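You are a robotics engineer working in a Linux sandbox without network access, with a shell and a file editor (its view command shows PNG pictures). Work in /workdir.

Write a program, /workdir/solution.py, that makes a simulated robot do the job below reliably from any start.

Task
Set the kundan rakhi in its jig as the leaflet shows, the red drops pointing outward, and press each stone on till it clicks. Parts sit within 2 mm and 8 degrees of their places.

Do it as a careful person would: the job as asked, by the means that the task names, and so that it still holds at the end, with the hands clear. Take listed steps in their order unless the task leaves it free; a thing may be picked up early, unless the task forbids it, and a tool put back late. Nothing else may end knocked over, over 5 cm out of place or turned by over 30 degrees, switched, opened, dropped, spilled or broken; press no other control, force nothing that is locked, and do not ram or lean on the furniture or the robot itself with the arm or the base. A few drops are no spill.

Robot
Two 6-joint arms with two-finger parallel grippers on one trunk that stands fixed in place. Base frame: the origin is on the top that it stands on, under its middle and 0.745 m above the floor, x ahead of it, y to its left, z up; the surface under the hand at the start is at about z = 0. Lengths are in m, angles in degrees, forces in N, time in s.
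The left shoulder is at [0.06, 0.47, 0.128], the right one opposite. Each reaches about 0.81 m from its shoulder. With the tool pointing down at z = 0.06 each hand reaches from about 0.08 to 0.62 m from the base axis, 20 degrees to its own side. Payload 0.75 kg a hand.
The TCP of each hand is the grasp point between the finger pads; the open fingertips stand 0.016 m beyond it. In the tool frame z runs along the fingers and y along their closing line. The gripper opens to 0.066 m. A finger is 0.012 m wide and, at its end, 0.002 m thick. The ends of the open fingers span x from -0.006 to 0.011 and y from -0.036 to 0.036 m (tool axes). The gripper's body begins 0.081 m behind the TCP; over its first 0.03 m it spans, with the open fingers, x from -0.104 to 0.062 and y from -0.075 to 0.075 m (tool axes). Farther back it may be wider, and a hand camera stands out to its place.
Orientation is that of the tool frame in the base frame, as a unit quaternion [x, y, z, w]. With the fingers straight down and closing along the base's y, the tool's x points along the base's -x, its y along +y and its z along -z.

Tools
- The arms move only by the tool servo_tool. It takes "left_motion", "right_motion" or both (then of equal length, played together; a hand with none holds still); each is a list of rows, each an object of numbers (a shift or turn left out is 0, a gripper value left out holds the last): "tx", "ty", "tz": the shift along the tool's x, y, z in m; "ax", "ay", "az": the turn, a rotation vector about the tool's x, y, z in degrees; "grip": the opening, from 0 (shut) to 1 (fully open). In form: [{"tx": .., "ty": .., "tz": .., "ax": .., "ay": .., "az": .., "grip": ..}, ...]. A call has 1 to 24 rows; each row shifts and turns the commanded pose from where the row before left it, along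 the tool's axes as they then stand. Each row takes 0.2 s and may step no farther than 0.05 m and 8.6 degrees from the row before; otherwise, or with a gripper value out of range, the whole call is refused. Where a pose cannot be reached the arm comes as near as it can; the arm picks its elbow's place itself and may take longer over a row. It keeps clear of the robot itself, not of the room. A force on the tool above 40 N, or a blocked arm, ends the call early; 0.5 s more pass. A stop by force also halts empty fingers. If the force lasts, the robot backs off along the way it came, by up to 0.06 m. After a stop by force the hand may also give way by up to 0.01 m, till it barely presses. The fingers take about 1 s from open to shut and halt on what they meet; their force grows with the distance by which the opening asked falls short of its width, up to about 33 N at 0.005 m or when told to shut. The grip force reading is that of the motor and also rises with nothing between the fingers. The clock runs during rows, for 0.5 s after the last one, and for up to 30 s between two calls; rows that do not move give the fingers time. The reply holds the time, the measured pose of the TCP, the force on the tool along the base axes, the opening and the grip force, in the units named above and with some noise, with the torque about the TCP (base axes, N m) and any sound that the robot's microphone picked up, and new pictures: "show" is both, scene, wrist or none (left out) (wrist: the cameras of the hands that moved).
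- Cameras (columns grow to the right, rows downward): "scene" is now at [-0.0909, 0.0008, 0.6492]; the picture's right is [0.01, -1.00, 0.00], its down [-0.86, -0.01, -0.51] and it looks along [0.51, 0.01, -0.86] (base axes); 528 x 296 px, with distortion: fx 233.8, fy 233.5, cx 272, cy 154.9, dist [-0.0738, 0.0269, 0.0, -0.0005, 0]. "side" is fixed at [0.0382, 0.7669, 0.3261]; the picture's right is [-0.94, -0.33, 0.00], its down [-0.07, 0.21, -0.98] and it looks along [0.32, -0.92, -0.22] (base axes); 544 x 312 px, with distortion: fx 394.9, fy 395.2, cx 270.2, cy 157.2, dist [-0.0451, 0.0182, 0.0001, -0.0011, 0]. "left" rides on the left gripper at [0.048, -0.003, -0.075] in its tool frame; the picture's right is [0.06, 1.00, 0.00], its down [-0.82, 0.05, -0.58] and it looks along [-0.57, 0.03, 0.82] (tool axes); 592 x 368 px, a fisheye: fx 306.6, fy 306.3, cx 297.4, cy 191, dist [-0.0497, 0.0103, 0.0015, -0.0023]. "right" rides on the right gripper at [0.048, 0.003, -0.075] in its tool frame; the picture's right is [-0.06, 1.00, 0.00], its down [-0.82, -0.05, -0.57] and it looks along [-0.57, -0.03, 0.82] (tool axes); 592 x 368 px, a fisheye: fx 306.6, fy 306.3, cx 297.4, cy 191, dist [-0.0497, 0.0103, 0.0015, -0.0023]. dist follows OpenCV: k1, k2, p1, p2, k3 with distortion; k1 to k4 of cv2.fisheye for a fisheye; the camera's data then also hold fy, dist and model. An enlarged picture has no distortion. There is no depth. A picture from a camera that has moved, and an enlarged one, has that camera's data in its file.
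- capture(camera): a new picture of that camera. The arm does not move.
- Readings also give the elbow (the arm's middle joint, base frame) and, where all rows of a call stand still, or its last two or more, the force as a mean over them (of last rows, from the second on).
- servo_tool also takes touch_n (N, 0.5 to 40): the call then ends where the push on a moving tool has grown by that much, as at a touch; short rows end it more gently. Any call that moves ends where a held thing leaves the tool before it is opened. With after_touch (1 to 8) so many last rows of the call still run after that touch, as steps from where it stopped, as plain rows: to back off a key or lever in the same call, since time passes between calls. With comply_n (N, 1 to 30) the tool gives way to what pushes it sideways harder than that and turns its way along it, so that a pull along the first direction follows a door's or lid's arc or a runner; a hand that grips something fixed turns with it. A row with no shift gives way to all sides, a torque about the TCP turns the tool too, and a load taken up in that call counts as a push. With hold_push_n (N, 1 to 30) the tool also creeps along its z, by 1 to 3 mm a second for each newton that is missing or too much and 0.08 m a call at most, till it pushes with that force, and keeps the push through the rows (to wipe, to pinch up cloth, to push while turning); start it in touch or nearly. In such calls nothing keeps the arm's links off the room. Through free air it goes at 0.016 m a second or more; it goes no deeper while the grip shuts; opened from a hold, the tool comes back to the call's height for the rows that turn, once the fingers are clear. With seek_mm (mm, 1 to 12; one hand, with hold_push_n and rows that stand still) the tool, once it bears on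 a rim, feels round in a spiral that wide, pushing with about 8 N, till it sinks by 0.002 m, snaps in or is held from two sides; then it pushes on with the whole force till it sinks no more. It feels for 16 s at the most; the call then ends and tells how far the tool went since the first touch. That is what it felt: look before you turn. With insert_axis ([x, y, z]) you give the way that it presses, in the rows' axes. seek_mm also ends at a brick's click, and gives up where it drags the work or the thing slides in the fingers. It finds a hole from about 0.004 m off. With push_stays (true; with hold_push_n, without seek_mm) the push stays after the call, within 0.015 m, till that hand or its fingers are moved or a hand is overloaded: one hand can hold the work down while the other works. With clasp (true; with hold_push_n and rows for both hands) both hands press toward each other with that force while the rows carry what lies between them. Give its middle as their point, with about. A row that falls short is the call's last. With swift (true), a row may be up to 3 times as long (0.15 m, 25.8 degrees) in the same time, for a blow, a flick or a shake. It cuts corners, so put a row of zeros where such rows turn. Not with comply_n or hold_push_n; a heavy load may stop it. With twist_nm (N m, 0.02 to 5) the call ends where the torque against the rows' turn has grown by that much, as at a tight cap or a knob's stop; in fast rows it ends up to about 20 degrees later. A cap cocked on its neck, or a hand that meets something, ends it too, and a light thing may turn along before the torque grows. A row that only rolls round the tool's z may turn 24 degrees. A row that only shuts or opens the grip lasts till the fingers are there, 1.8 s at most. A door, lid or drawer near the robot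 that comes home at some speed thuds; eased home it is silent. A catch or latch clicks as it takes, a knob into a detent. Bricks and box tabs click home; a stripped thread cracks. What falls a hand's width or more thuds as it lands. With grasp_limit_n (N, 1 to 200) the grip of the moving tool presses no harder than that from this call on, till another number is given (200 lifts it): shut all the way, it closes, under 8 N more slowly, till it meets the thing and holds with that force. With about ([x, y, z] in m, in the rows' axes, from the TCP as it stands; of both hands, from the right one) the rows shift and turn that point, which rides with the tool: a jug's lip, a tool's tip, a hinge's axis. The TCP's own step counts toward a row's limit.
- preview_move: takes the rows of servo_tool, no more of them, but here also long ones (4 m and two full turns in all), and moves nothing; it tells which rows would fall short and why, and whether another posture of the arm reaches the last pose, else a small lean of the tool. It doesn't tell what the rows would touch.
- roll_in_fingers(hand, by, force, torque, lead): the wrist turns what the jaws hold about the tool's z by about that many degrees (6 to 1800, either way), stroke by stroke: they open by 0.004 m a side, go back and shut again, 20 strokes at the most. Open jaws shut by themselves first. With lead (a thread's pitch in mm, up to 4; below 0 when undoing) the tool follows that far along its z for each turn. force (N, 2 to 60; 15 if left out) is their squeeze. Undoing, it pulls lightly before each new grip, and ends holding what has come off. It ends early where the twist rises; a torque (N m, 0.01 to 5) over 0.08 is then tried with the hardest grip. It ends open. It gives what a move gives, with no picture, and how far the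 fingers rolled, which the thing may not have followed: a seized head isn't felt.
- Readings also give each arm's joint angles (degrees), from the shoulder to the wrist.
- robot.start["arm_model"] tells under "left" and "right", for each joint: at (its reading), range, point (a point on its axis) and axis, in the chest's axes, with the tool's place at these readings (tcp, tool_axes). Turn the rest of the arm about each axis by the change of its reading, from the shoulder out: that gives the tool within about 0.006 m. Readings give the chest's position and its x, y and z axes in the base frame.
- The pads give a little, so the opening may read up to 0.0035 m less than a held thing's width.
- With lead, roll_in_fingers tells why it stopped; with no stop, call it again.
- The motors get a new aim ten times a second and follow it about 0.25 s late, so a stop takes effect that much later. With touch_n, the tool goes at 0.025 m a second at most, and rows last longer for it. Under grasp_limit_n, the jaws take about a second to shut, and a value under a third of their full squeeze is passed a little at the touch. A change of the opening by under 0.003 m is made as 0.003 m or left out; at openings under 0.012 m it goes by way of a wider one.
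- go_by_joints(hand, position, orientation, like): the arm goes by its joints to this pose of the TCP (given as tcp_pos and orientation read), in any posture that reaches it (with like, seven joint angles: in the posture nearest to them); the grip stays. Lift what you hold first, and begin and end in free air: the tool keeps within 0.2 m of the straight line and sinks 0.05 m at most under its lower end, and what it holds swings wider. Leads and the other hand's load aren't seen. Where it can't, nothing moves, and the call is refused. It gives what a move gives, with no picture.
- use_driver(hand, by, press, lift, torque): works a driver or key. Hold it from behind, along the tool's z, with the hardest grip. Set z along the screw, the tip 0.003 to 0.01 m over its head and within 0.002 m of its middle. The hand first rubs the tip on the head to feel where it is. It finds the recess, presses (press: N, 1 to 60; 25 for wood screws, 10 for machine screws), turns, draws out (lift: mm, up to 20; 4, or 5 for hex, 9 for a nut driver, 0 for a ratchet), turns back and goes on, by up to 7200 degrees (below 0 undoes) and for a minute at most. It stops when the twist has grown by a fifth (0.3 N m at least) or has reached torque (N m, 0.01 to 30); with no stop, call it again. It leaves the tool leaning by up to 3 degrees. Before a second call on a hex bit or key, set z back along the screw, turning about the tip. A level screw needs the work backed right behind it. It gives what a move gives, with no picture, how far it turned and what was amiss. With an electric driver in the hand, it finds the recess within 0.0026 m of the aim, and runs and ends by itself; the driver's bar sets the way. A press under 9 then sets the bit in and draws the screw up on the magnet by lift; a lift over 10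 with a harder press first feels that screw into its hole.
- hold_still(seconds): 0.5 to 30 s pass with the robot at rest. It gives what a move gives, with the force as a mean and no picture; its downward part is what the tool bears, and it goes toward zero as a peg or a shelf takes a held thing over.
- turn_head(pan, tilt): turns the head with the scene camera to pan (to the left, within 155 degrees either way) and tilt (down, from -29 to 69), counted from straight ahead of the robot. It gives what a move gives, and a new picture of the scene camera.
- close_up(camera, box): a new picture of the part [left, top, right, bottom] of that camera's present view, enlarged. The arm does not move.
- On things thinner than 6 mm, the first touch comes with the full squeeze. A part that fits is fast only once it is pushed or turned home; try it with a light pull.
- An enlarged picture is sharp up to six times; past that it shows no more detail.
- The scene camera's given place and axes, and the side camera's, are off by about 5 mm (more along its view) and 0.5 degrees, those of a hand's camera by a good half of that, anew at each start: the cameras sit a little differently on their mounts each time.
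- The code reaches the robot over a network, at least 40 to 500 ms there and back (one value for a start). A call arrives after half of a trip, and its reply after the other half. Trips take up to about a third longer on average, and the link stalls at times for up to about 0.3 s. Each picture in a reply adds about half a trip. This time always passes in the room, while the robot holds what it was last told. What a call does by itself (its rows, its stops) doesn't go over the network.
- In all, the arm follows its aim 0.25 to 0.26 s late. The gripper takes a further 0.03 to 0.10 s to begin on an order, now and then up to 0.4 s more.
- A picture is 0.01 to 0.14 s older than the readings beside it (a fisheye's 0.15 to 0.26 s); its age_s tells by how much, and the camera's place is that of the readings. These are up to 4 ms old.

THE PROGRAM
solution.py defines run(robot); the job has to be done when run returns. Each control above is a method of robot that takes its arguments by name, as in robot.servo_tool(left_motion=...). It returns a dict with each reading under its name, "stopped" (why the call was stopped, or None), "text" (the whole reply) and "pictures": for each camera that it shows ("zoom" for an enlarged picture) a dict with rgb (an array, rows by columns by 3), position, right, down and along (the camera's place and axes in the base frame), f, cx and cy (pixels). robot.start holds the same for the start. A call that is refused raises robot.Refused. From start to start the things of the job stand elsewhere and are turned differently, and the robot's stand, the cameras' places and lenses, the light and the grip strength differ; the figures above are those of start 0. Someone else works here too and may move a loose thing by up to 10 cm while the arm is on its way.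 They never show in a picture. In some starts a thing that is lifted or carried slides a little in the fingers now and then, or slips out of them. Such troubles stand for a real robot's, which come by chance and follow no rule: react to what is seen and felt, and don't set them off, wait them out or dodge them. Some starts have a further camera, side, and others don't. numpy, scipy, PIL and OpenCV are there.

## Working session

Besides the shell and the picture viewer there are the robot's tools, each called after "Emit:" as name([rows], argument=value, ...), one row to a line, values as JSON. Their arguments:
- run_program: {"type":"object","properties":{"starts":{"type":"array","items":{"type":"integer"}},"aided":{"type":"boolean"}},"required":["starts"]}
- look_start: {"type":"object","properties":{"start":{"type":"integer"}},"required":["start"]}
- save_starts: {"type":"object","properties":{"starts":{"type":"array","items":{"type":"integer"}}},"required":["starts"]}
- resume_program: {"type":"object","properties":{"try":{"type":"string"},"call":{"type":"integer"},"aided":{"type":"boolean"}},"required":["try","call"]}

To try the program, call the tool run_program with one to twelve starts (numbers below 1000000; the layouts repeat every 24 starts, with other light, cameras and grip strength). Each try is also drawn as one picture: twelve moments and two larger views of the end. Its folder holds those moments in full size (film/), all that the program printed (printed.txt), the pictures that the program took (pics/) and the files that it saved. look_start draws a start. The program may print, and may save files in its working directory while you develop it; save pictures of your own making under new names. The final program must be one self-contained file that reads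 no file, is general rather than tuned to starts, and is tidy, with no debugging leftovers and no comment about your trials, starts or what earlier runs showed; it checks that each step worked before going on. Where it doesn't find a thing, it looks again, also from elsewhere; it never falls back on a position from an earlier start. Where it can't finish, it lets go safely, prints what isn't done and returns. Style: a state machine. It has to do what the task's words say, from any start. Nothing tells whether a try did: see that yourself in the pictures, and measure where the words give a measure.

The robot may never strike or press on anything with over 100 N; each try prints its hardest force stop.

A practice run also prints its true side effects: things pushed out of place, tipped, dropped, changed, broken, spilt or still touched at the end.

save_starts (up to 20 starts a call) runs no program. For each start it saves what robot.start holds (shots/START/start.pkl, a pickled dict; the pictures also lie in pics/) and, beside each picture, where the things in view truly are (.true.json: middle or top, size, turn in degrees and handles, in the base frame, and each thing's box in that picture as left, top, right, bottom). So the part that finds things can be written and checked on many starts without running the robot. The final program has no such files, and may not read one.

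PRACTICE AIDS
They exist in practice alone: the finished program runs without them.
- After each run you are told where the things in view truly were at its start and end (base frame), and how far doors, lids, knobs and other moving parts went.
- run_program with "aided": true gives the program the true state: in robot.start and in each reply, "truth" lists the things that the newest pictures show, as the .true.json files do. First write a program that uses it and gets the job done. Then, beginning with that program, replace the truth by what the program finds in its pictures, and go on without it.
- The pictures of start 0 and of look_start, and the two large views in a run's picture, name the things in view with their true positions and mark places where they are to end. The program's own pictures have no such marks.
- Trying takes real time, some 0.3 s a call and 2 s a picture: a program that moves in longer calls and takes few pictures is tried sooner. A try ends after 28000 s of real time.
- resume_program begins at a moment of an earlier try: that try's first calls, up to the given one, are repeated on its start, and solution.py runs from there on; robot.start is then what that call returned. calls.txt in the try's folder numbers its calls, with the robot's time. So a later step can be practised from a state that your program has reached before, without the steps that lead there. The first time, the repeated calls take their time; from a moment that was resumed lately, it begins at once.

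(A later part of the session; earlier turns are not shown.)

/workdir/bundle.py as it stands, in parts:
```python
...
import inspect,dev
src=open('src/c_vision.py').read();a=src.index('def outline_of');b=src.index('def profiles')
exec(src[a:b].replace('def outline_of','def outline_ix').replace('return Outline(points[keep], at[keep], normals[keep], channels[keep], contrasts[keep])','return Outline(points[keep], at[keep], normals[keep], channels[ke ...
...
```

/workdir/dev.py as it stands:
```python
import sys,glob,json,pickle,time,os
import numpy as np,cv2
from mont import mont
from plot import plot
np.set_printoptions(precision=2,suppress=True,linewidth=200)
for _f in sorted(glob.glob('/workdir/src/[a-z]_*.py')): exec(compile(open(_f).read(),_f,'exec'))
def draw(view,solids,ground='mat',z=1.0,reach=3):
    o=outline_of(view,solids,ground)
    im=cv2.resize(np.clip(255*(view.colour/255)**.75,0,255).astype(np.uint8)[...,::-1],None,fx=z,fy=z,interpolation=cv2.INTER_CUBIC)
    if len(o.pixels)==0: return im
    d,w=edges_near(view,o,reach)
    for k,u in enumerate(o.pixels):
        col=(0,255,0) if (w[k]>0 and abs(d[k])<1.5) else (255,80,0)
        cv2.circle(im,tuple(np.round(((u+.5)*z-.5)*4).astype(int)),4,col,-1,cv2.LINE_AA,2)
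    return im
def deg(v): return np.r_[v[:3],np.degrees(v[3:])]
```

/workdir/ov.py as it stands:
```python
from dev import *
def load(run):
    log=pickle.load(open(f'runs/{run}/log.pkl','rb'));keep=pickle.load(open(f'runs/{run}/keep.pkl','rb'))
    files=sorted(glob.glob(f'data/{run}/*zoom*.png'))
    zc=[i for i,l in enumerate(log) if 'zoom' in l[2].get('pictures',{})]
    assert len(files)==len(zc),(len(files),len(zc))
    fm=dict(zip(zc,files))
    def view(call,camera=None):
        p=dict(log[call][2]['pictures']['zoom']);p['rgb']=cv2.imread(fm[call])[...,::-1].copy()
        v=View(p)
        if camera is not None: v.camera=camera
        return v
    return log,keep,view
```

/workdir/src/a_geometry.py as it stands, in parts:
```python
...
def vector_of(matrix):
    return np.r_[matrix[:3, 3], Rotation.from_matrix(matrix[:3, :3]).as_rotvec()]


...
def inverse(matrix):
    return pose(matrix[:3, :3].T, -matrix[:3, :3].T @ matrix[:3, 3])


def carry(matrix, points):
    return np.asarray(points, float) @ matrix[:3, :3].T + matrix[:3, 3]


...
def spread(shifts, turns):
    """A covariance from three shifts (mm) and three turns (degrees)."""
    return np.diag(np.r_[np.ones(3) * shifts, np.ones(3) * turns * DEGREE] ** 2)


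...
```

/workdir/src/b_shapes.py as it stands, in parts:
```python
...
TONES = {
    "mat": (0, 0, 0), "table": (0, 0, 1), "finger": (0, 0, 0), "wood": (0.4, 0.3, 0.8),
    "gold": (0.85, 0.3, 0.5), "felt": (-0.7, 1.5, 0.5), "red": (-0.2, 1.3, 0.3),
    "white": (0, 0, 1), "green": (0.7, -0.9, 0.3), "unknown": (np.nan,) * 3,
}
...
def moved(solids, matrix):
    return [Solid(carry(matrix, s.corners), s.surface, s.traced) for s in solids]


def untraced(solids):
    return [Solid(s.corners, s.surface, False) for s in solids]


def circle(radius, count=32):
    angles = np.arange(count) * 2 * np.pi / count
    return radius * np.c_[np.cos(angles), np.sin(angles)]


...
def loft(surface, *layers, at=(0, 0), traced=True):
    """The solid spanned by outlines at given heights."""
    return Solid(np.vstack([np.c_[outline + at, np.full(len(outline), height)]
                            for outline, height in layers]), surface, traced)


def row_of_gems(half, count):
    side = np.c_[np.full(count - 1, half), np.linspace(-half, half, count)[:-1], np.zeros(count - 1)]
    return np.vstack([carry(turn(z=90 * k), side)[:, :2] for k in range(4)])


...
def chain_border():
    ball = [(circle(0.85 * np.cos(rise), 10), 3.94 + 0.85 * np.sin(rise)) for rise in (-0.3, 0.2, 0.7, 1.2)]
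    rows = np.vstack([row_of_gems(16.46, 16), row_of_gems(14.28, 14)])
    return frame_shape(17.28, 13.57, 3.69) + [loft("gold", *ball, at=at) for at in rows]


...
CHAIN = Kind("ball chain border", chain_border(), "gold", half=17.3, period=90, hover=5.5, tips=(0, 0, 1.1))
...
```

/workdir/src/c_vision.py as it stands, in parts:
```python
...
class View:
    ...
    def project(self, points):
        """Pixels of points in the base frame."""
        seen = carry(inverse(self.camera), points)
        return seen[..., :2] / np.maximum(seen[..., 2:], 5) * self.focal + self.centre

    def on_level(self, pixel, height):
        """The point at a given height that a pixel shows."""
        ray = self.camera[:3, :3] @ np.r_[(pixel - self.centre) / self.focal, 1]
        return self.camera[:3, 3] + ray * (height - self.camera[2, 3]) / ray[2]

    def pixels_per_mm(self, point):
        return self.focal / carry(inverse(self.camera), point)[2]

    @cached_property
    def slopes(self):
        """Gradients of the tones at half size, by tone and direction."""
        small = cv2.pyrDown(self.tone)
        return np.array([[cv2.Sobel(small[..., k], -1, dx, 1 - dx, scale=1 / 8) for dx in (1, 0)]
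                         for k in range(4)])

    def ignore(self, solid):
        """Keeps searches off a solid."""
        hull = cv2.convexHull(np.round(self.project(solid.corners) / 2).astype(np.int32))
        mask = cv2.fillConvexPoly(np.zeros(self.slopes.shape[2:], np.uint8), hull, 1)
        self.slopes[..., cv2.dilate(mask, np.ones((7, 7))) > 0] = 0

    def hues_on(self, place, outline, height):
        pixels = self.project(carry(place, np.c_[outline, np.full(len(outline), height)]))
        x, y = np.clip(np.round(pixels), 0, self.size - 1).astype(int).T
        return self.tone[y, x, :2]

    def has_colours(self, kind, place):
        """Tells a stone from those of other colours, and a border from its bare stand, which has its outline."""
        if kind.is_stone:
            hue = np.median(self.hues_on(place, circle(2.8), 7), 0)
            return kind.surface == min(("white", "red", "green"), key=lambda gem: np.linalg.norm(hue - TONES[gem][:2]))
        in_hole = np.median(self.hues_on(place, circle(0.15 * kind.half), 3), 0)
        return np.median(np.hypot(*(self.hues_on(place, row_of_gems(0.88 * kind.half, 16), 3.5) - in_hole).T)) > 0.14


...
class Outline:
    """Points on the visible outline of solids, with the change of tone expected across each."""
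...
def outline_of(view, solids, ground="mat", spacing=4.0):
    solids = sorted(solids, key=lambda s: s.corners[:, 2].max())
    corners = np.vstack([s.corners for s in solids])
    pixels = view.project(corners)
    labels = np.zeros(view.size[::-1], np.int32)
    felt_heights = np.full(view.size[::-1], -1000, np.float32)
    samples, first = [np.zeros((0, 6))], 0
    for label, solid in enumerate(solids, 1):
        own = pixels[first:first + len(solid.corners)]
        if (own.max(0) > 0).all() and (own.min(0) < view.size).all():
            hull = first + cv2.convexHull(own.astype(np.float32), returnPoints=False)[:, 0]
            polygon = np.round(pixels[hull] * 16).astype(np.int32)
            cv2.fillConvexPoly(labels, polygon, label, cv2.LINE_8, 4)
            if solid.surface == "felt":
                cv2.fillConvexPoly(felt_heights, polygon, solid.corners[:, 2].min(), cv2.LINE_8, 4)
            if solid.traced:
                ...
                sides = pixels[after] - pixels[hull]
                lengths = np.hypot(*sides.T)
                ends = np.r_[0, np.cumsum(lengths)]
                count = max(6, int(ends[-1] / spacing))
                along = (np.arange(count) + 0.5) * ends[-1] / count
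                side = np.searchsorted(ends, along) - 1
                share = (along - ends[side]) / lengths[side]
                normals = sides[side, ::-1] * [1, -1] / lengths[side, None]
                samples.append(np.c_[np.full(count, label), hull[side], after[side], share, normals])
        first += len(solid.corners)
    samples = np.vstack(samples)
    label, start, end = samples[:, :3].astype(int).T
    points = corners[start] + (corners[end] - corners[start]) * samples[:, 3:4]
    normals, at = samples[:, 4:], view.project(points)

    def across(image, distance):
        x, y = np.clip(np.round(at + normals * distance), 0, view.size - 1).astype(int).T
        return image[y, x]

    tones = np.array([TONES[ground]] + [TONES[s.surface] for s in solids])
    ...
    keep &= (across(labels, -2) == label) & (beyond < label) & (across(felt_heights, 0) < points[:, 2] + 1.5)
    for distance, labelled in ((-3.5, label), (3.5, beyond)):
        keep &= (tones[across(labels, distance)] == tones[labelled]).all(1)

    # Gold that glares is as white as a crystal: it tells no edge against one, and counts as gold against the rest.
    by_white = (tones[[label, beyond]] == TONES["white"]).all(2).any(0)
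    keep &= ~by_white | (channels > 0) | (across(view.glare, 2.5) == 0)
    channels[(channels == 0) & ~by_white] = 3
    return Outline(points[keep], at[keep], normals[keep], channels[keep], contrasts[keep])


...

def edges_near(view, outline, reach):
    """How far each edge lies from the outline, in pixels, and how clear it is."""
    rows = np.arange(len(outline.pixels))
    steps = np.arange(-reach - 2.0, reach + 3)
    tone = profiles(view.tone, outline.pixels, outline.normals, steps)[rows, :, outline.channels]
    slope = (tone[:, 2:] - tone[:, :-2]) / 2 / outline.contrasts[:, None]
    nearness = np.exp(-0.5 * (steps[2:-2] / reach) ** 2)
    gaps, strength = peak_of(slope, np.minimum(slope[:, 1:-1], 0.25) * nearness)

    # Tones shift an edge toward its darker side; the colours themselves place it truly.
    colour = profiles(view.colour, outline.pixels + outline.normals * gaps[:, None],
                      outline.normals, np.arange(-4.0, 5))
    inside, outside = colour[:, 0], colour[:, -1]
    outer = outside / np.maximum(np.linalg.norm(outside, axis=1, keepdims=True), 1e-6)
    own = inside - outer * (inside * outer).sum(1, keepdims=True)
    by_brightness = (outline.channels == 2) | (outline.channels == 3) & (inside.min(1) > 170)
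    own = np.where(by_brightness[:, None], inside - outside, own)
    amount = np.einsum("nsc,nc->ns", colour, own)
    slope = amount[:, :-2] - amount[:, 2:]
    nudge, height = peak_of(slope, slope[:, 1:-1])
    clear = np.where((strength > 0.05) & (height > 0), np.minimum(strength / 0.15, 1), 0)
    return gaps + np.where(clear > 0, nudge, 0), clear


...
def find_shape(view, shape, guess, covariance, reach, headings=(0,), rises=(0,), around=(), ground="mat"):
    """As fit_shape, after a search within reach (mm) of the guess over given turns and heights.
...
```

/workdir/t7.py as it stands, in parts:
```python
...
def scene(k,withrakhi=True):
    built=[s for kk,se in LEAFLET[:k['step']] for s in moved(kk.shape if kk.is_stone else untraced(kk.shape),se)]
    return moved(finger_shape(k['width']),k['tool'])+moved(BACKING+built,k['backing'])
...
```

View /workdir/pics/v1.png

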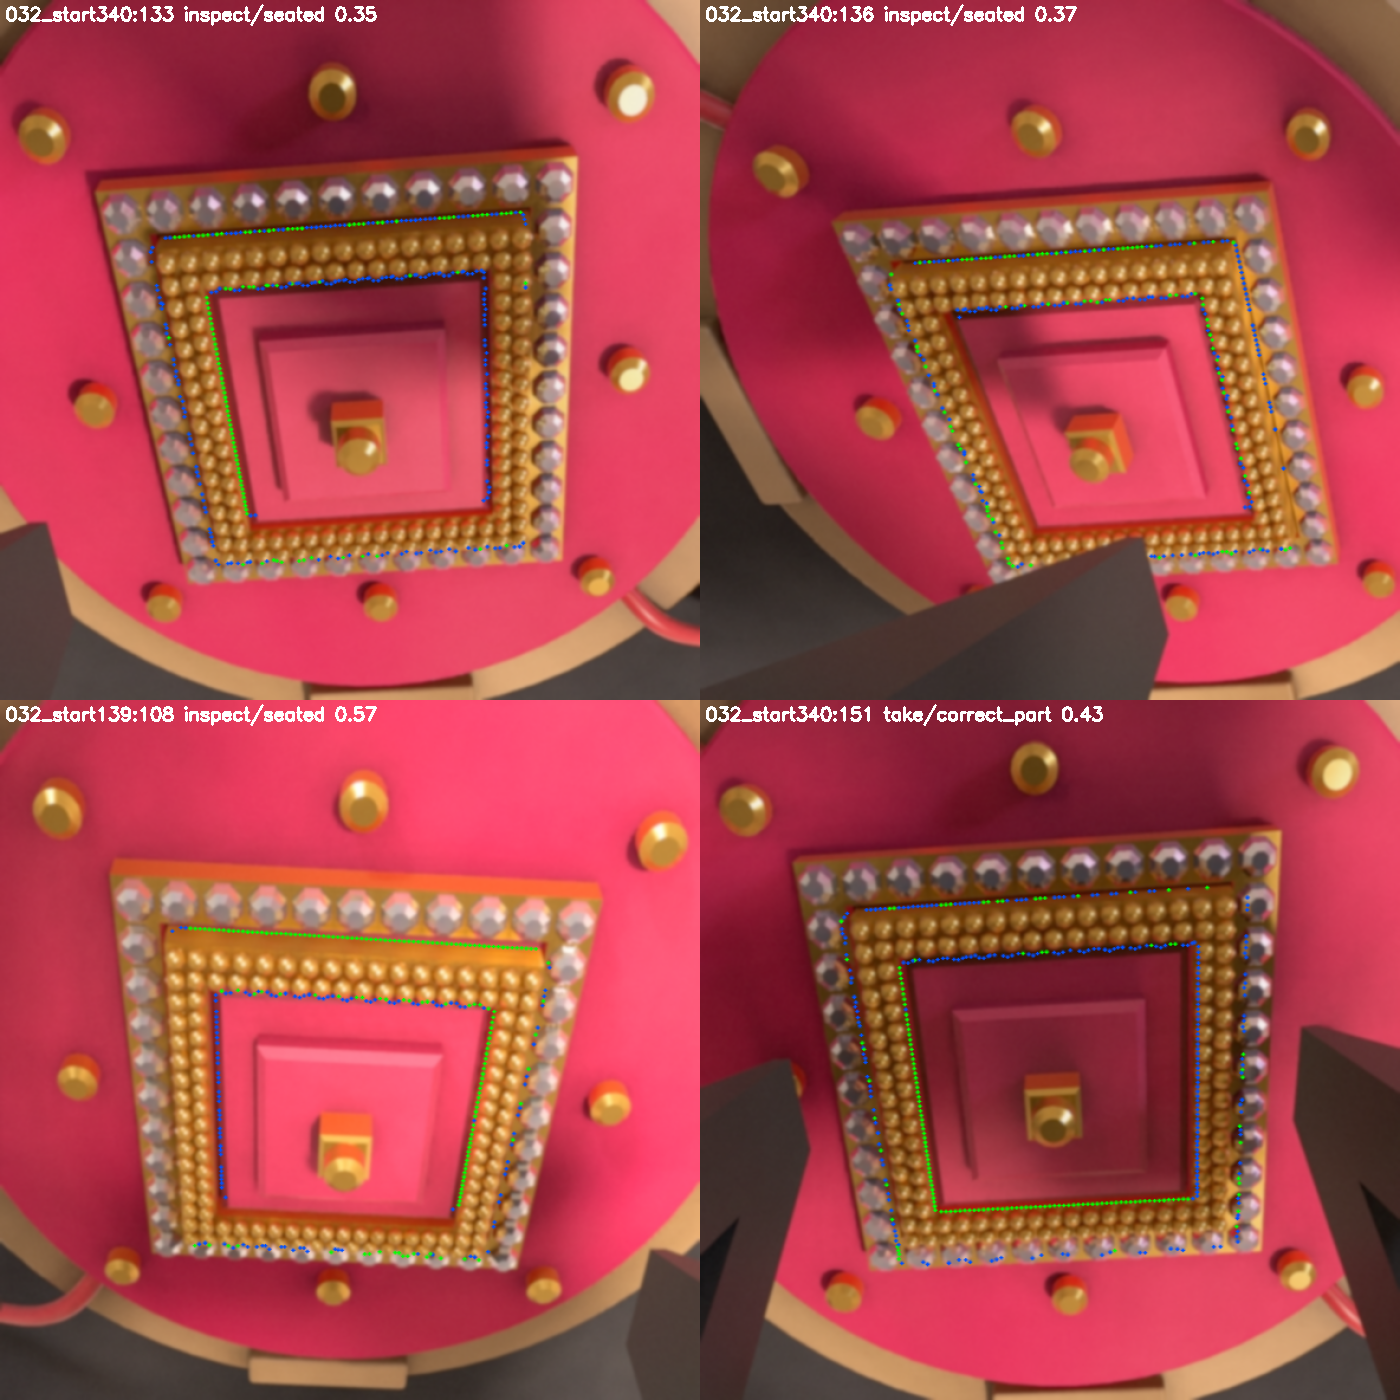

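```bash
cd /workdir && cp -r src old/src_032 && cat > t13.py <<'E'
from ov import *
import t7, dev
TONES['gleam']=(0.85,0.3,0.5+float(sys.argv[2]))
r=float(sys.argv[1])
rows = np.vstack([row_of_gems(16.46, 16), row_of_gems(14.28, 14)])
gl=[(circle(r*np.cos(a),8),4.76-r*np.sin(1.2)+r*np.sin(a)) for a in (-0.6,0,0.6,1.2)]
NEW=CHAIN.shape+[loft('gleam',*gl,at=at) for at in rows]
for run in sorted(glob.glob('runs/032*')):
    run=run[5:]
    log,keep,view=load(run); s=run[9:]+' '
    for k in keep:
        if k['step']!=1 or k['tag'].endswith('backing') or k['tag']=='locate': continue
        if len(sys.argv)>3 and not k['tag'].endswith(sys.argv[3]): continue
        v=view(k['call'],k['camera']); ar=t7.scene(k)
        t=time.time()
        f=find_shape(v,NEW,k['guess'],spread(2,(3,3,10)),4,headings=(-4,0,4),around=ar)
        print(s,k['call'],'%-18s'%k['tag'],'old',deg(vector_of(inverse(k['guess'])@k['pose'])),'%.2f'%k['support'],'new',deg(vector_of(inverse(k['guess'])@f.pose)),'%.2f'%f.support,f.edges,'%.1fs'%(time.time()-t))
E
python3 t13.py 0.6 0.4 seated; python3 t13.py 0.7 0.4 seated
```

```text
139  108 inspect/seated     old [ 0.26 -0.03 -0.   -0.06  0.07 -0.53] 0.57 new [-0.36  0.11  0.49 -0.82 -0.6  -0.22] 0.43 410 0.2s
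165  119 inspect/seated     old [-0.37  0.21  0.07 -0.14 -0.03  0.04] 0.55 new [-0.27  0.47  1.05  0.07 -0.14  0.05] 0.44 444 0.2s
204  94 inspect/seated     old [-0.19  0.17 -0.07 -0.01 -0.   -0.17] 0.49 new [ 0.57  0.47  2.23 -1.07  0.6  -0.11] 0.34 361 0.2s
301  117 inspect/seated     old [ 0.24  0.01 -0.02 -0.12  0.05 -0.28] 0.63 new [-0.38 -0.29  0.6   0.22 -0.67 -0.58] 0.42 383 0.2s
314  97 inspect/seated     old [-0.03 -0.05  0.02 -0.02 -0.24  0.07] 0.64 new [-0.06  0.58  0.35 -0.33 -0.8   0.03] 0.45 449 0.2s
327  103 inspect/seated     old [ 0.76  0.06  0.02 -0.18  0.04 -0.34] 0.47 new [ 0.44  1.23  1.62  0.05 -0.52 -0.14] 0.41 373 0.2s
340  133 inspect/seated     old [ 0.48 -0.02  0.    0.08  0.    0.06] 0.35 new [-0.17 -0.5   0.98  0.9  -1.69 -0.17] 0.34 333 0.2s
340  136 inspect/seated     old [-0.13 -0.15  0.06  0.1  -0.23  0.17] 0.37 new [-0.19  1.81  0.4   0.25 -0.41 -0.14] 0.32 264 0.2s
340  170 inspect/seated     old [ 0.79 -0.66 -0.03  0.04  0.07 -1.07] 0.34 new [ 0.62  0.12  0.03 -0.66 -2.01 -0.3 ] 0.29 306 0.2s
340  173 inspect/seated     old [ 0.52 -0.06  0.02 -0.23  0.06 -1.19] 0.47 new [-0.34  0.18  0.7   0.27  1.18 -3.67] 0.32 253 0.3s
353  121 inspect/seated     old [-0.35  0.44 -0.   -0.01 -0.01  0.02] 0.43 new [-0.44  0.82 -0.56  1.63 -0.96 -0.17] 0.40 397 0.2s
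366  104 inspect/seated     old [ 0.38 -0.28  0.01 -0.17  0.01  0.14] 0.58 new [-0.19 -0.18  0.69 -1.18  0.19  0.07] 0.45 477 0.2s
379  120 inspect/seated     old [ 0.53  0.4   0.02 -0.13  0.07  0.01] 0.46 new [-0.17  0.51  0.63 -0.66 -0.46  0.26] 0.44 407 0.2s
392  108 inspect/seated     old [ 0.2  -0.02  0.02 -0.02  0.03 -0.08] 0.60 new [-0.41 -0.25  0.52  0.42 -0.83 -0.43] 0.42 387 0.3s
405  100 inspect/seated     old [ 0.68  0.06  0.05 -0.25  0.02 -0.01] 0.60 new [ 0.4   0.68  1.89  2.48  0.71 -0.13] 0.48 456 0.2s
139  108 inspect/seated     old [ 0.26 -0.03 -0.   -0.06  0.07 -0.53] 0.57 new [-0.3   0.34  0.85 -0.48 -0.57 -0.18] 0.42 454 0.2s
165  119 inspect/seated     old [-0.37  0.21  0.07 -0.14 -0.03  0.04] 0.55 new [-2.46  0.23  0.31 -0.67 -1.04  0.29] 0.37 419 0.2s
204  94 inspect/seated     old [-0.19  0.17 -0.07 -0.01 -0.   -0.17] 0.49 new [ 1.3   0.33  1.09 -0.33  0.5  -0.01] 0.33 402 0.2s
301  117 inspect/seated     old [ 0.24  0.01 -0.02 -0.12  0.05 -0.28] 0.63 new [-0.51 -0.02  0.1   0.08 -1.19 -0.91] 0.41 419 0.2s
314  97 inspect/seated     old [-0.03 -0.05  0.02 -0.02 -0.24  0.07] 0.64 new [-0.16  0.52  0.58  0.08 -0.13  0.08] 0.43 507 0.2s
327  103 inspect/seated     old [ 0.76  0.06  0.02 -0.18  0.04 -0.34] 0.47 new [ 0.17  0.32  0.51 -0.2  -0.25 -0.14] 0.39 439 0.2s
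340  133 inspect/seated     old [ 0.48 -0.02  0.    0.08  0.    0.06] 0.35 new [-0.22 -0.22  0.61  0.38 -1.09 -0.25] 0.36 415 0.2s
340  136 inspect/seated     old [-0.13 -0.15  0.06  0.1  -0.23  0.17] 0.37 new [-0.57  1.55  1.26  0.11  0.    0.03] 0.33 304 0.2s
340  170 inspect/seated     old [ 0.79 -0.66 -0.03  0.04  0.07 -1.07] 0.34 new [ 2.57 -0.04  1.12 -0.86 -3.03 -0.34] 0.31 308 0.2s
340  173 inspect/seated     old [ 0.52 -0.06  0.02 -0.23  0.06 -1.19] 0.47 new [ 2.28 -0.29  0.02 -2.69 -0.71 -0.47] 0.34 290 0.3s
353  121 inspect/seated     old [-0.35  0.44 -0.   -0.01 -0.01  0.02] 0.43 new [-0.38  0.53  0.06  1.02 -1.15 -0.26] 0.38 439 0.2s
366  104 inspect/seated     old [ 0.38 -0.28  0.01 -0.17  0.01  0.14] 0.58 new [-0.15 -0.15  0.69 -0.97  0.59  0.01] 0.46 551 0.2s
379  120 inspect/seated     old [ 0.53  0.4   0.02 -0.13  0.07  0.01] 0.46 new [-0.15  0.68  0.85 -0.39  0.27  0.08] 0.41 411 0.2s
392  108 inspect/seated     old [ 0.2  -0.02  0.02 -0.02  0.03 -0.08] 0.60 new [-0.46 -0.37  0.54 -0.49 -0.13 -0.22] 0.39 402 0.2s
405  100 inspect/seated     old [ 0.68  0.06  0.05 -0.25  0.02 -0.01] 0.60 new [ 0.19  0.35  0.99  0.85  0.7  -0.2 ] 0.43 504 0.2s
```

```bash
cd /workdir && cat > t14.py <<'E'
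from ov import *
rows = np.vstack([row_of_gems(16.46, 16), row_of_gems(14.28, 14)])
ims=[]
for spec in sys.argv[1:]:
    run,call=spec.split(':');log,keep,view=load(run);k=[k for k in keep if k['call']==int(call)][0]
    v=view(k['call'],k['camera'])
    s=v.pixels_per_mm(k['pose'][:3,3])
    L=np.log(v.colour[...,0]+v.colour[...,1]+20)
    d=cv2.GaussianBlur(L,(0,0),0.4*s)-cv2.GaussianBlur(L,(0,0),0.65*s)
    B=cv2.GaussianBlur(L,(0,0),0.45*s)
    xx,yy,xy=[cv2.Sobel(B,-1,a,b,scale=.25*s*s) for a,b in((2,0),(0,2),(1,1))]
    lam=-(xx+yy)/2-np.hypot((xx-yy)/2,xy)
    pk=(lam==cv2.dilate(lam,np.ones((int(s)|1,)*2)))&(lam>0.03)
    im=v.colour[...,::-1].astype(np.uint8).copy()
    for y,x in zip(*np.nonzero(pk)): cv2.circle(im,(int(x),int(y)),2,(0,255,0) if lam[y,x]>0.07 else (255,0,0),-1)
    print(spec,v.size,s,pk.sum())
    ims.append(np.hstack([cv2.resize(im,(700,700)),cv2.resize(np.dstack([np.clip(128+lam*600,0,255).astype(np.uint8)]*3),(700,700))]))
cv2.imwrite('pics/t14.png',np.vstack(ims))
E
python3 t14.py 032_start340:136 032_start139:108
```

```text
032_start340:136 [592 592] 7.472302405379547 452
032_start139:108 [592 592] 8.049584265989068 386
```

View /workdir/pics/t14.png

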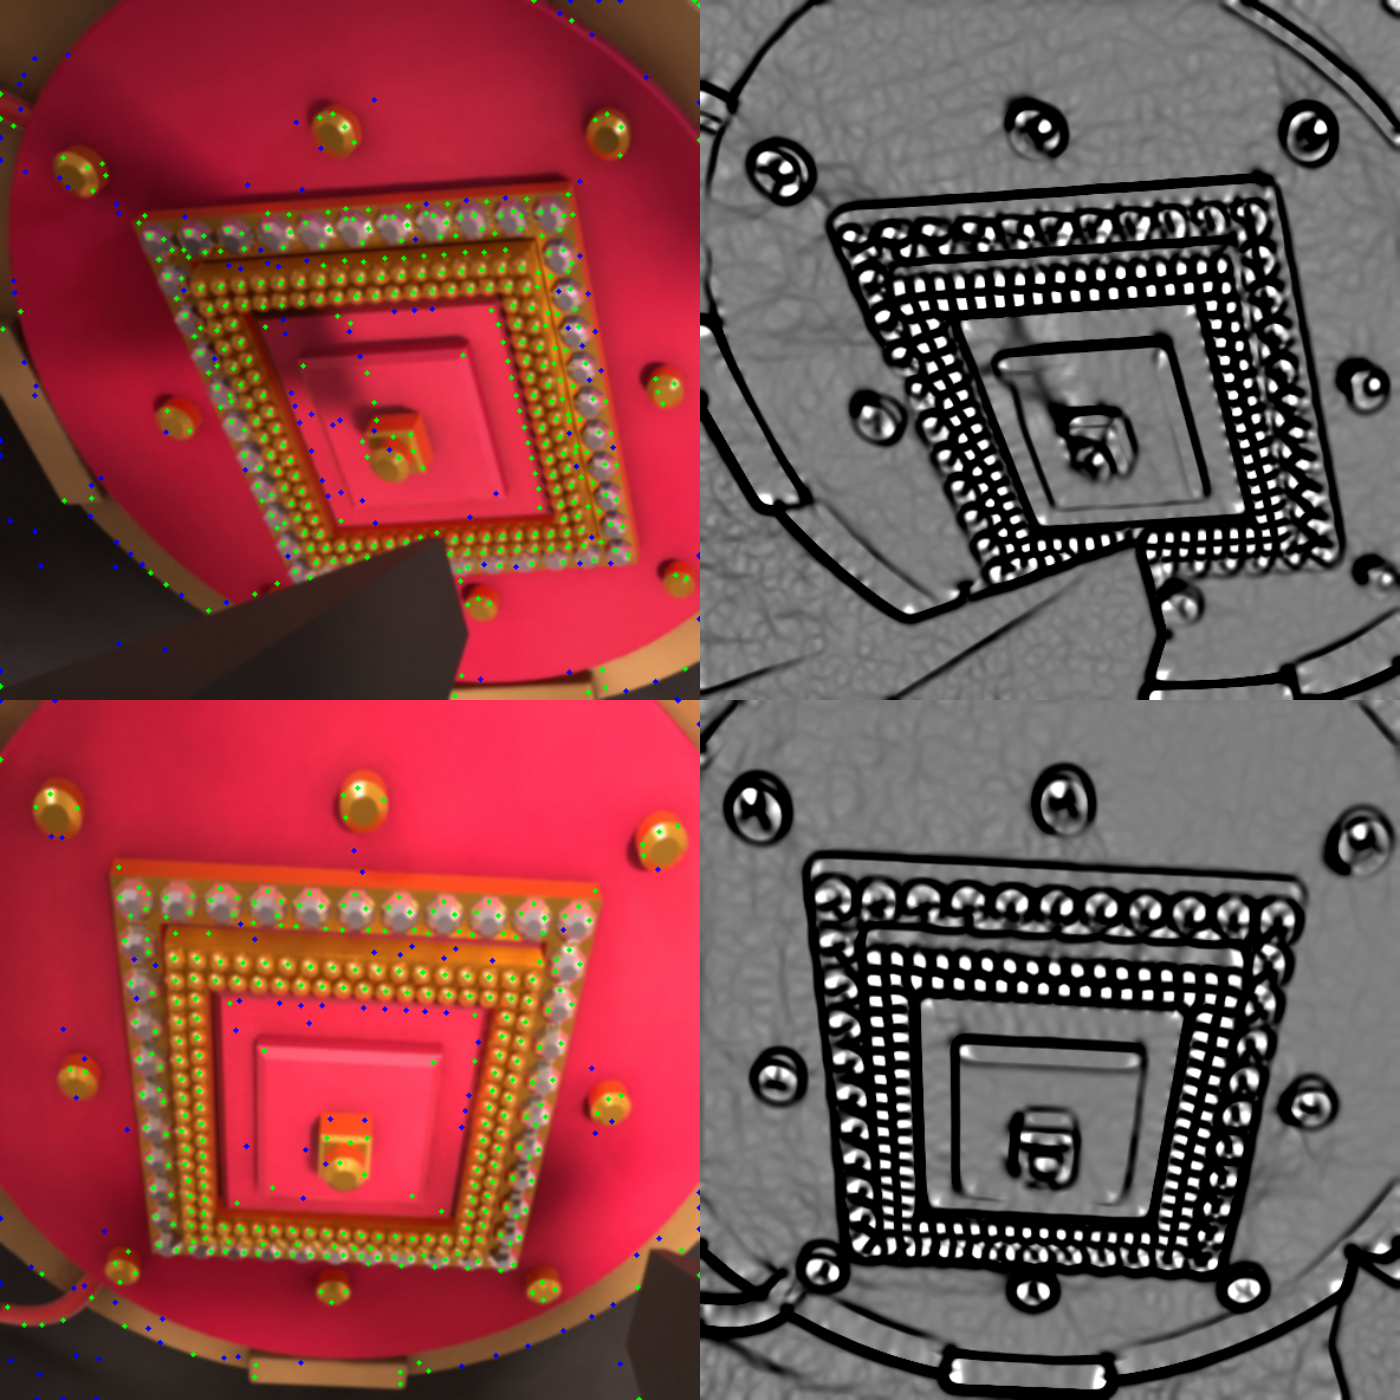

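```bash
cd /workdir && python3 - <<'E'
import re
p='src/b_shapes.py';s=open(p).read()
s=s.replace('''    "gold": (0.85, 0.3, 0.5), "felt": (-0.7, 1.5, 0.5), "red": (-0.2, 1.3, 0.3),
''','''    "gold": (0.85, 0.3, 0.5), "bead": (0.85, 0.3, 0.5), "felt": (-0.7, 1.5, 0.5), "red": (-0.2, 1.3, 0.3),
''')
s=s.replace('[loft("gold", *ball, at=at) for at in rows]','[loft("bead", *ball, at=at) for at in rows]')
open(p,'w').write(s)
p='src/c_vision.py';s=open(p).read()
s=s.replace('''    @cached_property
    def slopes(self):
        """Gradients of the tones at half size, by tone and direction."""
        small = cv2.pyrDown(self.tone)
        return np.array([[cv2.Sobel(small[..., k], -1, dx, 1 - dx, scale=1 / 8) for dx in (1, 0)]
                         for k in range(4)])
''','''    @cached_property
    def gleam(self):
        """How much each pixel looks like the middle of a bead: brighter than its surroundings on all sides."""
        blur = self.focal / 260
        light = cv2.GaussianBlur(np.log(self.colour[..., :2].sum(2) + 20), (0, 0), blur)
        xx, xy, yy = (cv2.Sobel(light, -1, 2 - dy, dy, scale=blur ** 2) for dy in range(3))
        return -(xx + yy) / 2 - np.hypot((xx - yy) / 2, xy)

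    @cached_property
    def beads(self):
        """The pixels at which the gleam has a peak."""
        return np.argwhere(self.gleam >= np.maximum(cv2.dilate(self.gleam, np.ones((5, 5))), 0.02))[:, ::-1]

    @cached_property
    def slopes(self):
        """Gradients of the tones, and the gleam, at half size, by channel and direction."""
        small = cv2.pyrDown(self.tone)
        return np.array([[cv2.Sobel(small[..., k], -1, dx, 1 - dx, scale=1 / 8) for dx in (1, 0)]
                         for k in range(4)] + [[cv2.pyrDown(self.gleam)] * 2])
''')
s=s.replace('''    samples, first = [np.zeros((0, 6))], 0
''','''    samples, beads, first = [np.zeros((0, 6))], [np.zeros((0, 6))], 0
''')
s=s.replace('''                samples.append(np.c_[np.full(count, label), hull[side], after[side], share, normals])
''','''                samples.append(np.c_[np.full(count, label), hull[side], after[side], share, normals])
                if solid.surface == "bead":
                    beads += [np.r_[label, solid.corners.mean(0), normal] for normal in np.eye(2)]
''')
s=s.replace('''    return Outline(points[keep], at[keep], normals[keep], channels[keep], contrasts[keep])
''','''    edges = points[keep], at[keep], normals[keep], channels[keep], contrasts[keep]
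    beads = np.vstack(beads)
    points, at, normals = beads[:, 1:4], view.project(beads[:, 1:4]), beads[:, 4:]
    keep = ((at > 6) & (at < view.size - 7)).all(1) & (across(labels, 0) == beads[:, 0])
    spots = points[keep], at[keep], normals[keep], np.full(keep.sum(), GLEAM), np.ones(keep.sum())
    return Outline(*map(np.concatenate, zip(edges, spots)))
''')
s=s.replace('''def edges_near(view, outline, reach):
    """How far each edge lies from the outline, in pixels, and how clear it is."""
''','''GLEAM = 4


def edges_near(view, outline, reach):
    spot = outline.channels == GLEAM
    gaps, clear = np.zeros((2, len(spot)))
    if (~spot).any():
        gaps[~spot], clear[~spot] = edges_near_(view, Outline(*(v[~spot] for v in vars(outline).values())), reach)
    if spot.any() and len(view.beads):
        ways = view.beads - outline.pixels[spot, None]
        way = ways[np.arange(len(ways)), np.linalg.norm(ways, axis=2).argmin(1)]
        gaps[spot], clear[spot] = (way * outline.normals[spot]).sum(1), np.hypot(*way.T) < reach + 1
    return gaps, clear


def edges_near_(view, outline, reach):
    """How far each edge lies from the outline, in pixels, and how clear it is."""
''')
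open(p,'w').write(s)
E
cat > t13.py <<'E'
from ov import *
import t7, dev
for run in sorted(glob.glob('runs/032*')):
    run=run[5:]
    log,keep,view=load(run); s=run[9:]+' '
    for k in keep:
        if k['step']!=1 or k['tag'].endswith('backing'): continue
        if not k['tag'].endswith(sys.argv[1]): continue
        v=view(k['call'],k['camera']); ar=t7.scene(k)
        t=time.time()
        if k['tag']=='locate': f=find_shape(v,CHAIN.shape,k['guess'],spread((18,18,1),(.5,.5,90)),18,headings=range(0,90,6),around=ar[:2])
        else: f=find_shape(v,CHAIN.shape,k['guess'],spread(2,(3,3,10)),4,headings=(-4,-2,0,2,4),around=ar)
        o=outline_of(v,moved(CHAIN.shape,f.pose)+untraced(ar));g,c=edges_near(v,o,3);sp=o.channels==4;ok=(c>0)&(abs(g)<1.5)
        print(s,k['call'],'old',deg(vector_of(inverse(k['guess'])@k['pose'])),'%.2f'%k['support'],'new',deg(vector_of(inverse(k['guess'])@f.pose)),'%.2f'%f.support,f.edges,'edge %.2f spot %.2f %d'%(ok[~sp].mean(),ok[sp].mean(),sp.sum()))
E
python3 t13.py seated; python3 t13.py locate
```

```text
139  108 old [ 0.26 -0.03 -0.   -0.06  0.07 -0.53] 0.57 new [-0.39  0.06  0.2  -0.24 -0.22 -0.42] 0.40 199 edge 0.56 spot 0.21 224
165  119 old [-0.37  0.21  0.07 -0.14 -0.03  0.04] 0.55 new [-0.18  0.59  1.19  0.66  0.11 -0.18] 0.44 201 edge 0.60 spot 0.25 224
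204  94 old [-0.19  0.17 -0.07 -0.01 -0.   -0.17] 0.49 new [-1.21  0.43  2.22  0.19  2.02 -0.21] 0.36 188 edge 0.46 spot 0.23 212
301  117 old [ 0.24  0.01 -0.02 -0.12  0.05 -0.28] 0.63 new [-0.26 -0.91  1.42 -0.69 -0.48 -0.55] 0.41 204 edge 0.54 spot 0.25 224
314  97 old [-0.03 -0.05  0.02 -0.02 -0.24  0.07] 0.64 new [-0.11  0.01  0.43  0.02 -0.53  0.12] 0.45 227 edge 0.64 spot 0.20 224
327  103 old [ 0.76  0.06  0.02 -0.18  0.04 -0.34] 0.47 new [ 0.29  1.7   2.53  1.84 -1.06 -0.39] 0.38 208 edge 0.50 spot 0.18 220
340  133 old [ 0.48 -0.02  0.    0.08  0.    0.06] 0.35 new [ 0.03 -0.99  2.11 -1.93 -1.16 -0.33] 0.30 169 edge 0.38 spot 0.13 218
340  136 old [-0.13 -0.15  0.06  0.1  -0.23  0.17] 0.37 new [-0.32 -0.22  0.47  0.86 -0.4   0.44] 0.39 170 edge 0.47 spot 0.29 210
340  170 old [ 0.79 -0.66 -0.03  0.04  0.07 -1.07] 0.34 new [ 0.28  0.03  0.42 -0.48 -0.9  -1.03] 0.23 129 edge 0.26 spot 0.19 224
340  173 old [ 0.52 -0.06  0.02 -0.23  0.06 -1.19] 0.47 new [ 0.11 -0.09 -0.   -1.63 -0.81 -1.24] 0.38 190 edge 0.45 spot 0.25 180
353  121 old [-0.35  0.44 -0.   -0.01 -0.01  0.02] 0.43 new [-0.14 -0.83  2.48 -3.26 -0.67 -0.24] 0.41 220 edge 0.54 spot 0.13 174
366  104 old [ 0.38 -0.28  0.01 -0.17  0.01  0.14] 0.58 new [-0.32 -0.45 -0.06 -1.96 -0.82  0.35] 0.46 263 edge 0.69 spot 0.19 224
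379  120 old [ 0.53  0.4   0.02 -0.13  0.07  0.01] 0.46 new [-0.18  0.59  0.63 -0.12 -0.39  0.27] 0.38 179 edge 0.52 spot 0.21 224
392  108 old [ 0.2  -0.02  0.02 -0.02  0.03 -0.08] 0.60 new [-0.25 -1.42  2.31 -0.9  -0.27 -0.3 ] 0.38 227 edge 0.51 spot 0.19 224
405  100 old [ 0.68  0.06  0.05 -0.25  0.02 -0.01] 0.60 new [ 0.61  0.17  0.5  -0.1  -0.23  0.04] 0.44 242 edge 0.58 spot 0.21 224
139  73 old [-3.09 -0.13  0.11  0.08 -0.25  0.09] 0.86 new [-3.1  -0.13  0.14  0.01 -0.2   0.07] 0.67 341 edge 0.88 spot 0.43 224
165  76 old [-2.02  0.75 -0.55  0.37 -0.06  0.1 ] 0.85 new [-2.04  0.79 -0.46  0.3  -0.02  0.  ] 0.63 306 edge 0.85 spot 0.39 224
204  70 old [ 0.79  0.75 -0.57 -0.28  0.34 -0.18] 0.77 new [ 0.79  0.76 -0.58 -0.29  0.24 -0.18] 0.58 304 edge 0.78 spot 0.32 224
301  86 old [ 2.8  -1.41 -0.55  0.41 -0.19 -0.03] 0.81 new [ 2.82 -1.33 -0.7   0.39 -0.22  0.  ] 0.60 302 edge 0.83 spot 0.29 224
314  70 old [ 1.66  1.33 -0.03 -0.13  0.69  0.02] 0.66 new [ 1.18  1.3   0.56 -0.22 -0.32 -0.21] 0.52 276 edge 0.65 spot 0.34 224
327  80 old [ 1.24  1.81  1.18 -0.03 -0.05  0.06] 0.82 new [ 1.25  1.84  1.25 -0.03 -0.05  0.08] 0.64 327 edge 0.81 spot 0.42 224
340  91 old [ 0.21  1.81 -1.99 -0.36 -0.1  -0.15] 0.62 new [-0.2   1.17 -0.14 -0.27  0.01 -0.14] 0.41 208 edge 0.45 spot 0.34 224
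340  138 old [ 3.56 -0.51  0.7   0.43  0.03  0.36] 0.53 new [ 0.92 -3.9   1.52  0.09 -0.07 -0.22] 0.28 134 edge nan spot nan 0
340  142 old [-9.83 -5.29  0.63 -0.02  0.04 -0.05] 0.25 new [-5.11 -7.53  0.99 -0.27  0.13  0.22] 0.28 142 edge nan spot nan 0
340  144 old [-6.97 -7.39 -0.03 -0.01  0.08 -0.28] 0.34 new [-5.92 -6.45  0.14 -0.    0.03  0.21] 0.24 104 edge nan spot nan 0
340  144 old [-3.66 -6.33  5.04  0.23  0.48 -0.17] 0.54 new [-4.64 -6.02  2.05 -0.07  0.47 -0.12] 0.47 204 edge 0.45 spot 0.48 224
340  144 old [-6.06 -5.8   0.68 -0.02  0.   -0.83] 0.41 new [-4.5  -5.8   0.78  0.    0.05  0.43] 0.32 139 edge nan spot nan 0
340  144 old [-4.24 -6.33  2.57  0.21  0.02 -0.07] 0.54 new [-4.79 -5.95  0.7   0.06  0.36 -0.41] 0.53 224 edge 0.77 spot 0.52 224
340  144 old [-4.78 -6.33  0.3   0.15 -0.66 -0.17] 0.55 new [-5.07 -5.85 -0.85  0.14  0.13 -0.15] 0.54 233 edge 0.70 spot 0.51 224
340  144 old [-5.32 -6.48 -2.21 -1.2   0.13 90.25] 0.61 new [-4.92 -4.83  1.19 -0.05  0.11  0.14] 0.32 142 edge 0.34 spot 0.38 224
340  144 old [-3.23 -9.22 -0.12  0.01 -0.04 -0.12] 0.28 new [-2.52 -4.6  -0.07 -0.04 -0.02 -0.74] 0.25 108 edge nan spot nan 0
353  92 old [ 7.51  0.65 -0.83  0.43  0.18  0.09] 0.58 new [ 6.92  0.01  1.02  0.63  0.3  -0.05] 0.54 275 edge 0.64 spot 0.41 224
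366  74 old [-4.66 -0.63 -0.45 -0.08  0.02  0.04] 0.76 new [-4.69 -0.59 -0.33 -0.06  0.08 -0.05] 0.62 312 edge 0.78 spot 0.42 224
379  80 old [-4.41 -0.62 -1.08 -0.16 -0.23  0.11] 0.87 new [-4.41 -0.6  -1.03 -0.17 -0.24  0.13] 0.68 338 edge 0.88 spot 0.43 224
392  68 old [-3.36 -0.55 -1.86 -0.09  0.17  0.13] 0.75 new [-3.34 -0.51 -1.94 -0.1   0.3   0.17] 0.56 280 edge 0.74 spot 0.34 224
405  66 old [-3.92 -4.23 -2.18  0.24 -0.   -0.2 ] 0.79 new [-3.92 -4.2  -2.13 -0.01 -0.05 -0.22] 0.61 299 edge 0.78 spot 0.40 224/workdir/t13.py:14: RuntimeWarning: Mean of empty slice.
  print(s,k['call'],'old',deg(vector_of(inverse(k['guess'])@k['pose'])),'%.2f'%k['support'],'new',deg(vector_of(inverse(k['guess'])@f.pose)),'%.2f'%f.support,f.edges,'edge %.2f spot %.2f %d'%(ok[~sp].mean(),ok[sp].mean(),sp.sum()))
numpy/_core/_methods.py:144: RuntimeWarning: invalid value encountered in scalar divide
  ret = ret.dtype.type(ret / rcount)
```

```bash
cd /workdir && cat > t15.py <<'E'
from ov import *
rows = np.vstack([row_of_gems(16.46, 16), row_of_gems(14.28, 14)])
ims=[]
for run in '139 165 327 379'.split():
    run='032_start'+run;log,keep,view=load(run);k=[k for k in keep if k['step']==1 and k['tag'].startswith('take')][1]
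    v=view(k['call'],k['camera'])
    g=np.arange(-20,20,1/16);P=np.dstack([*np.meshgrid(g,g),np.full((640,640),4.2)])
    px=v.project(carry(k['pose'],P)).astype(np.float32)
    im=cv2.remap(v.colour,px,None,cv2.INTER_CUBIC)[...,::-1].clip(0,255).astype(np.uint8).copy()
    for r in rows: cv2.circle(im,tuple(((r+20)*16).astype(int)),2,(255,0,0),-1)
    ims.append(im)
cv2.imwrite('pics/t15.png',np.vstack([np.hstack(ims[:2]),np.hstack(ims[2:])]))
E
python3 t15.py
```

```text
(no output)
```

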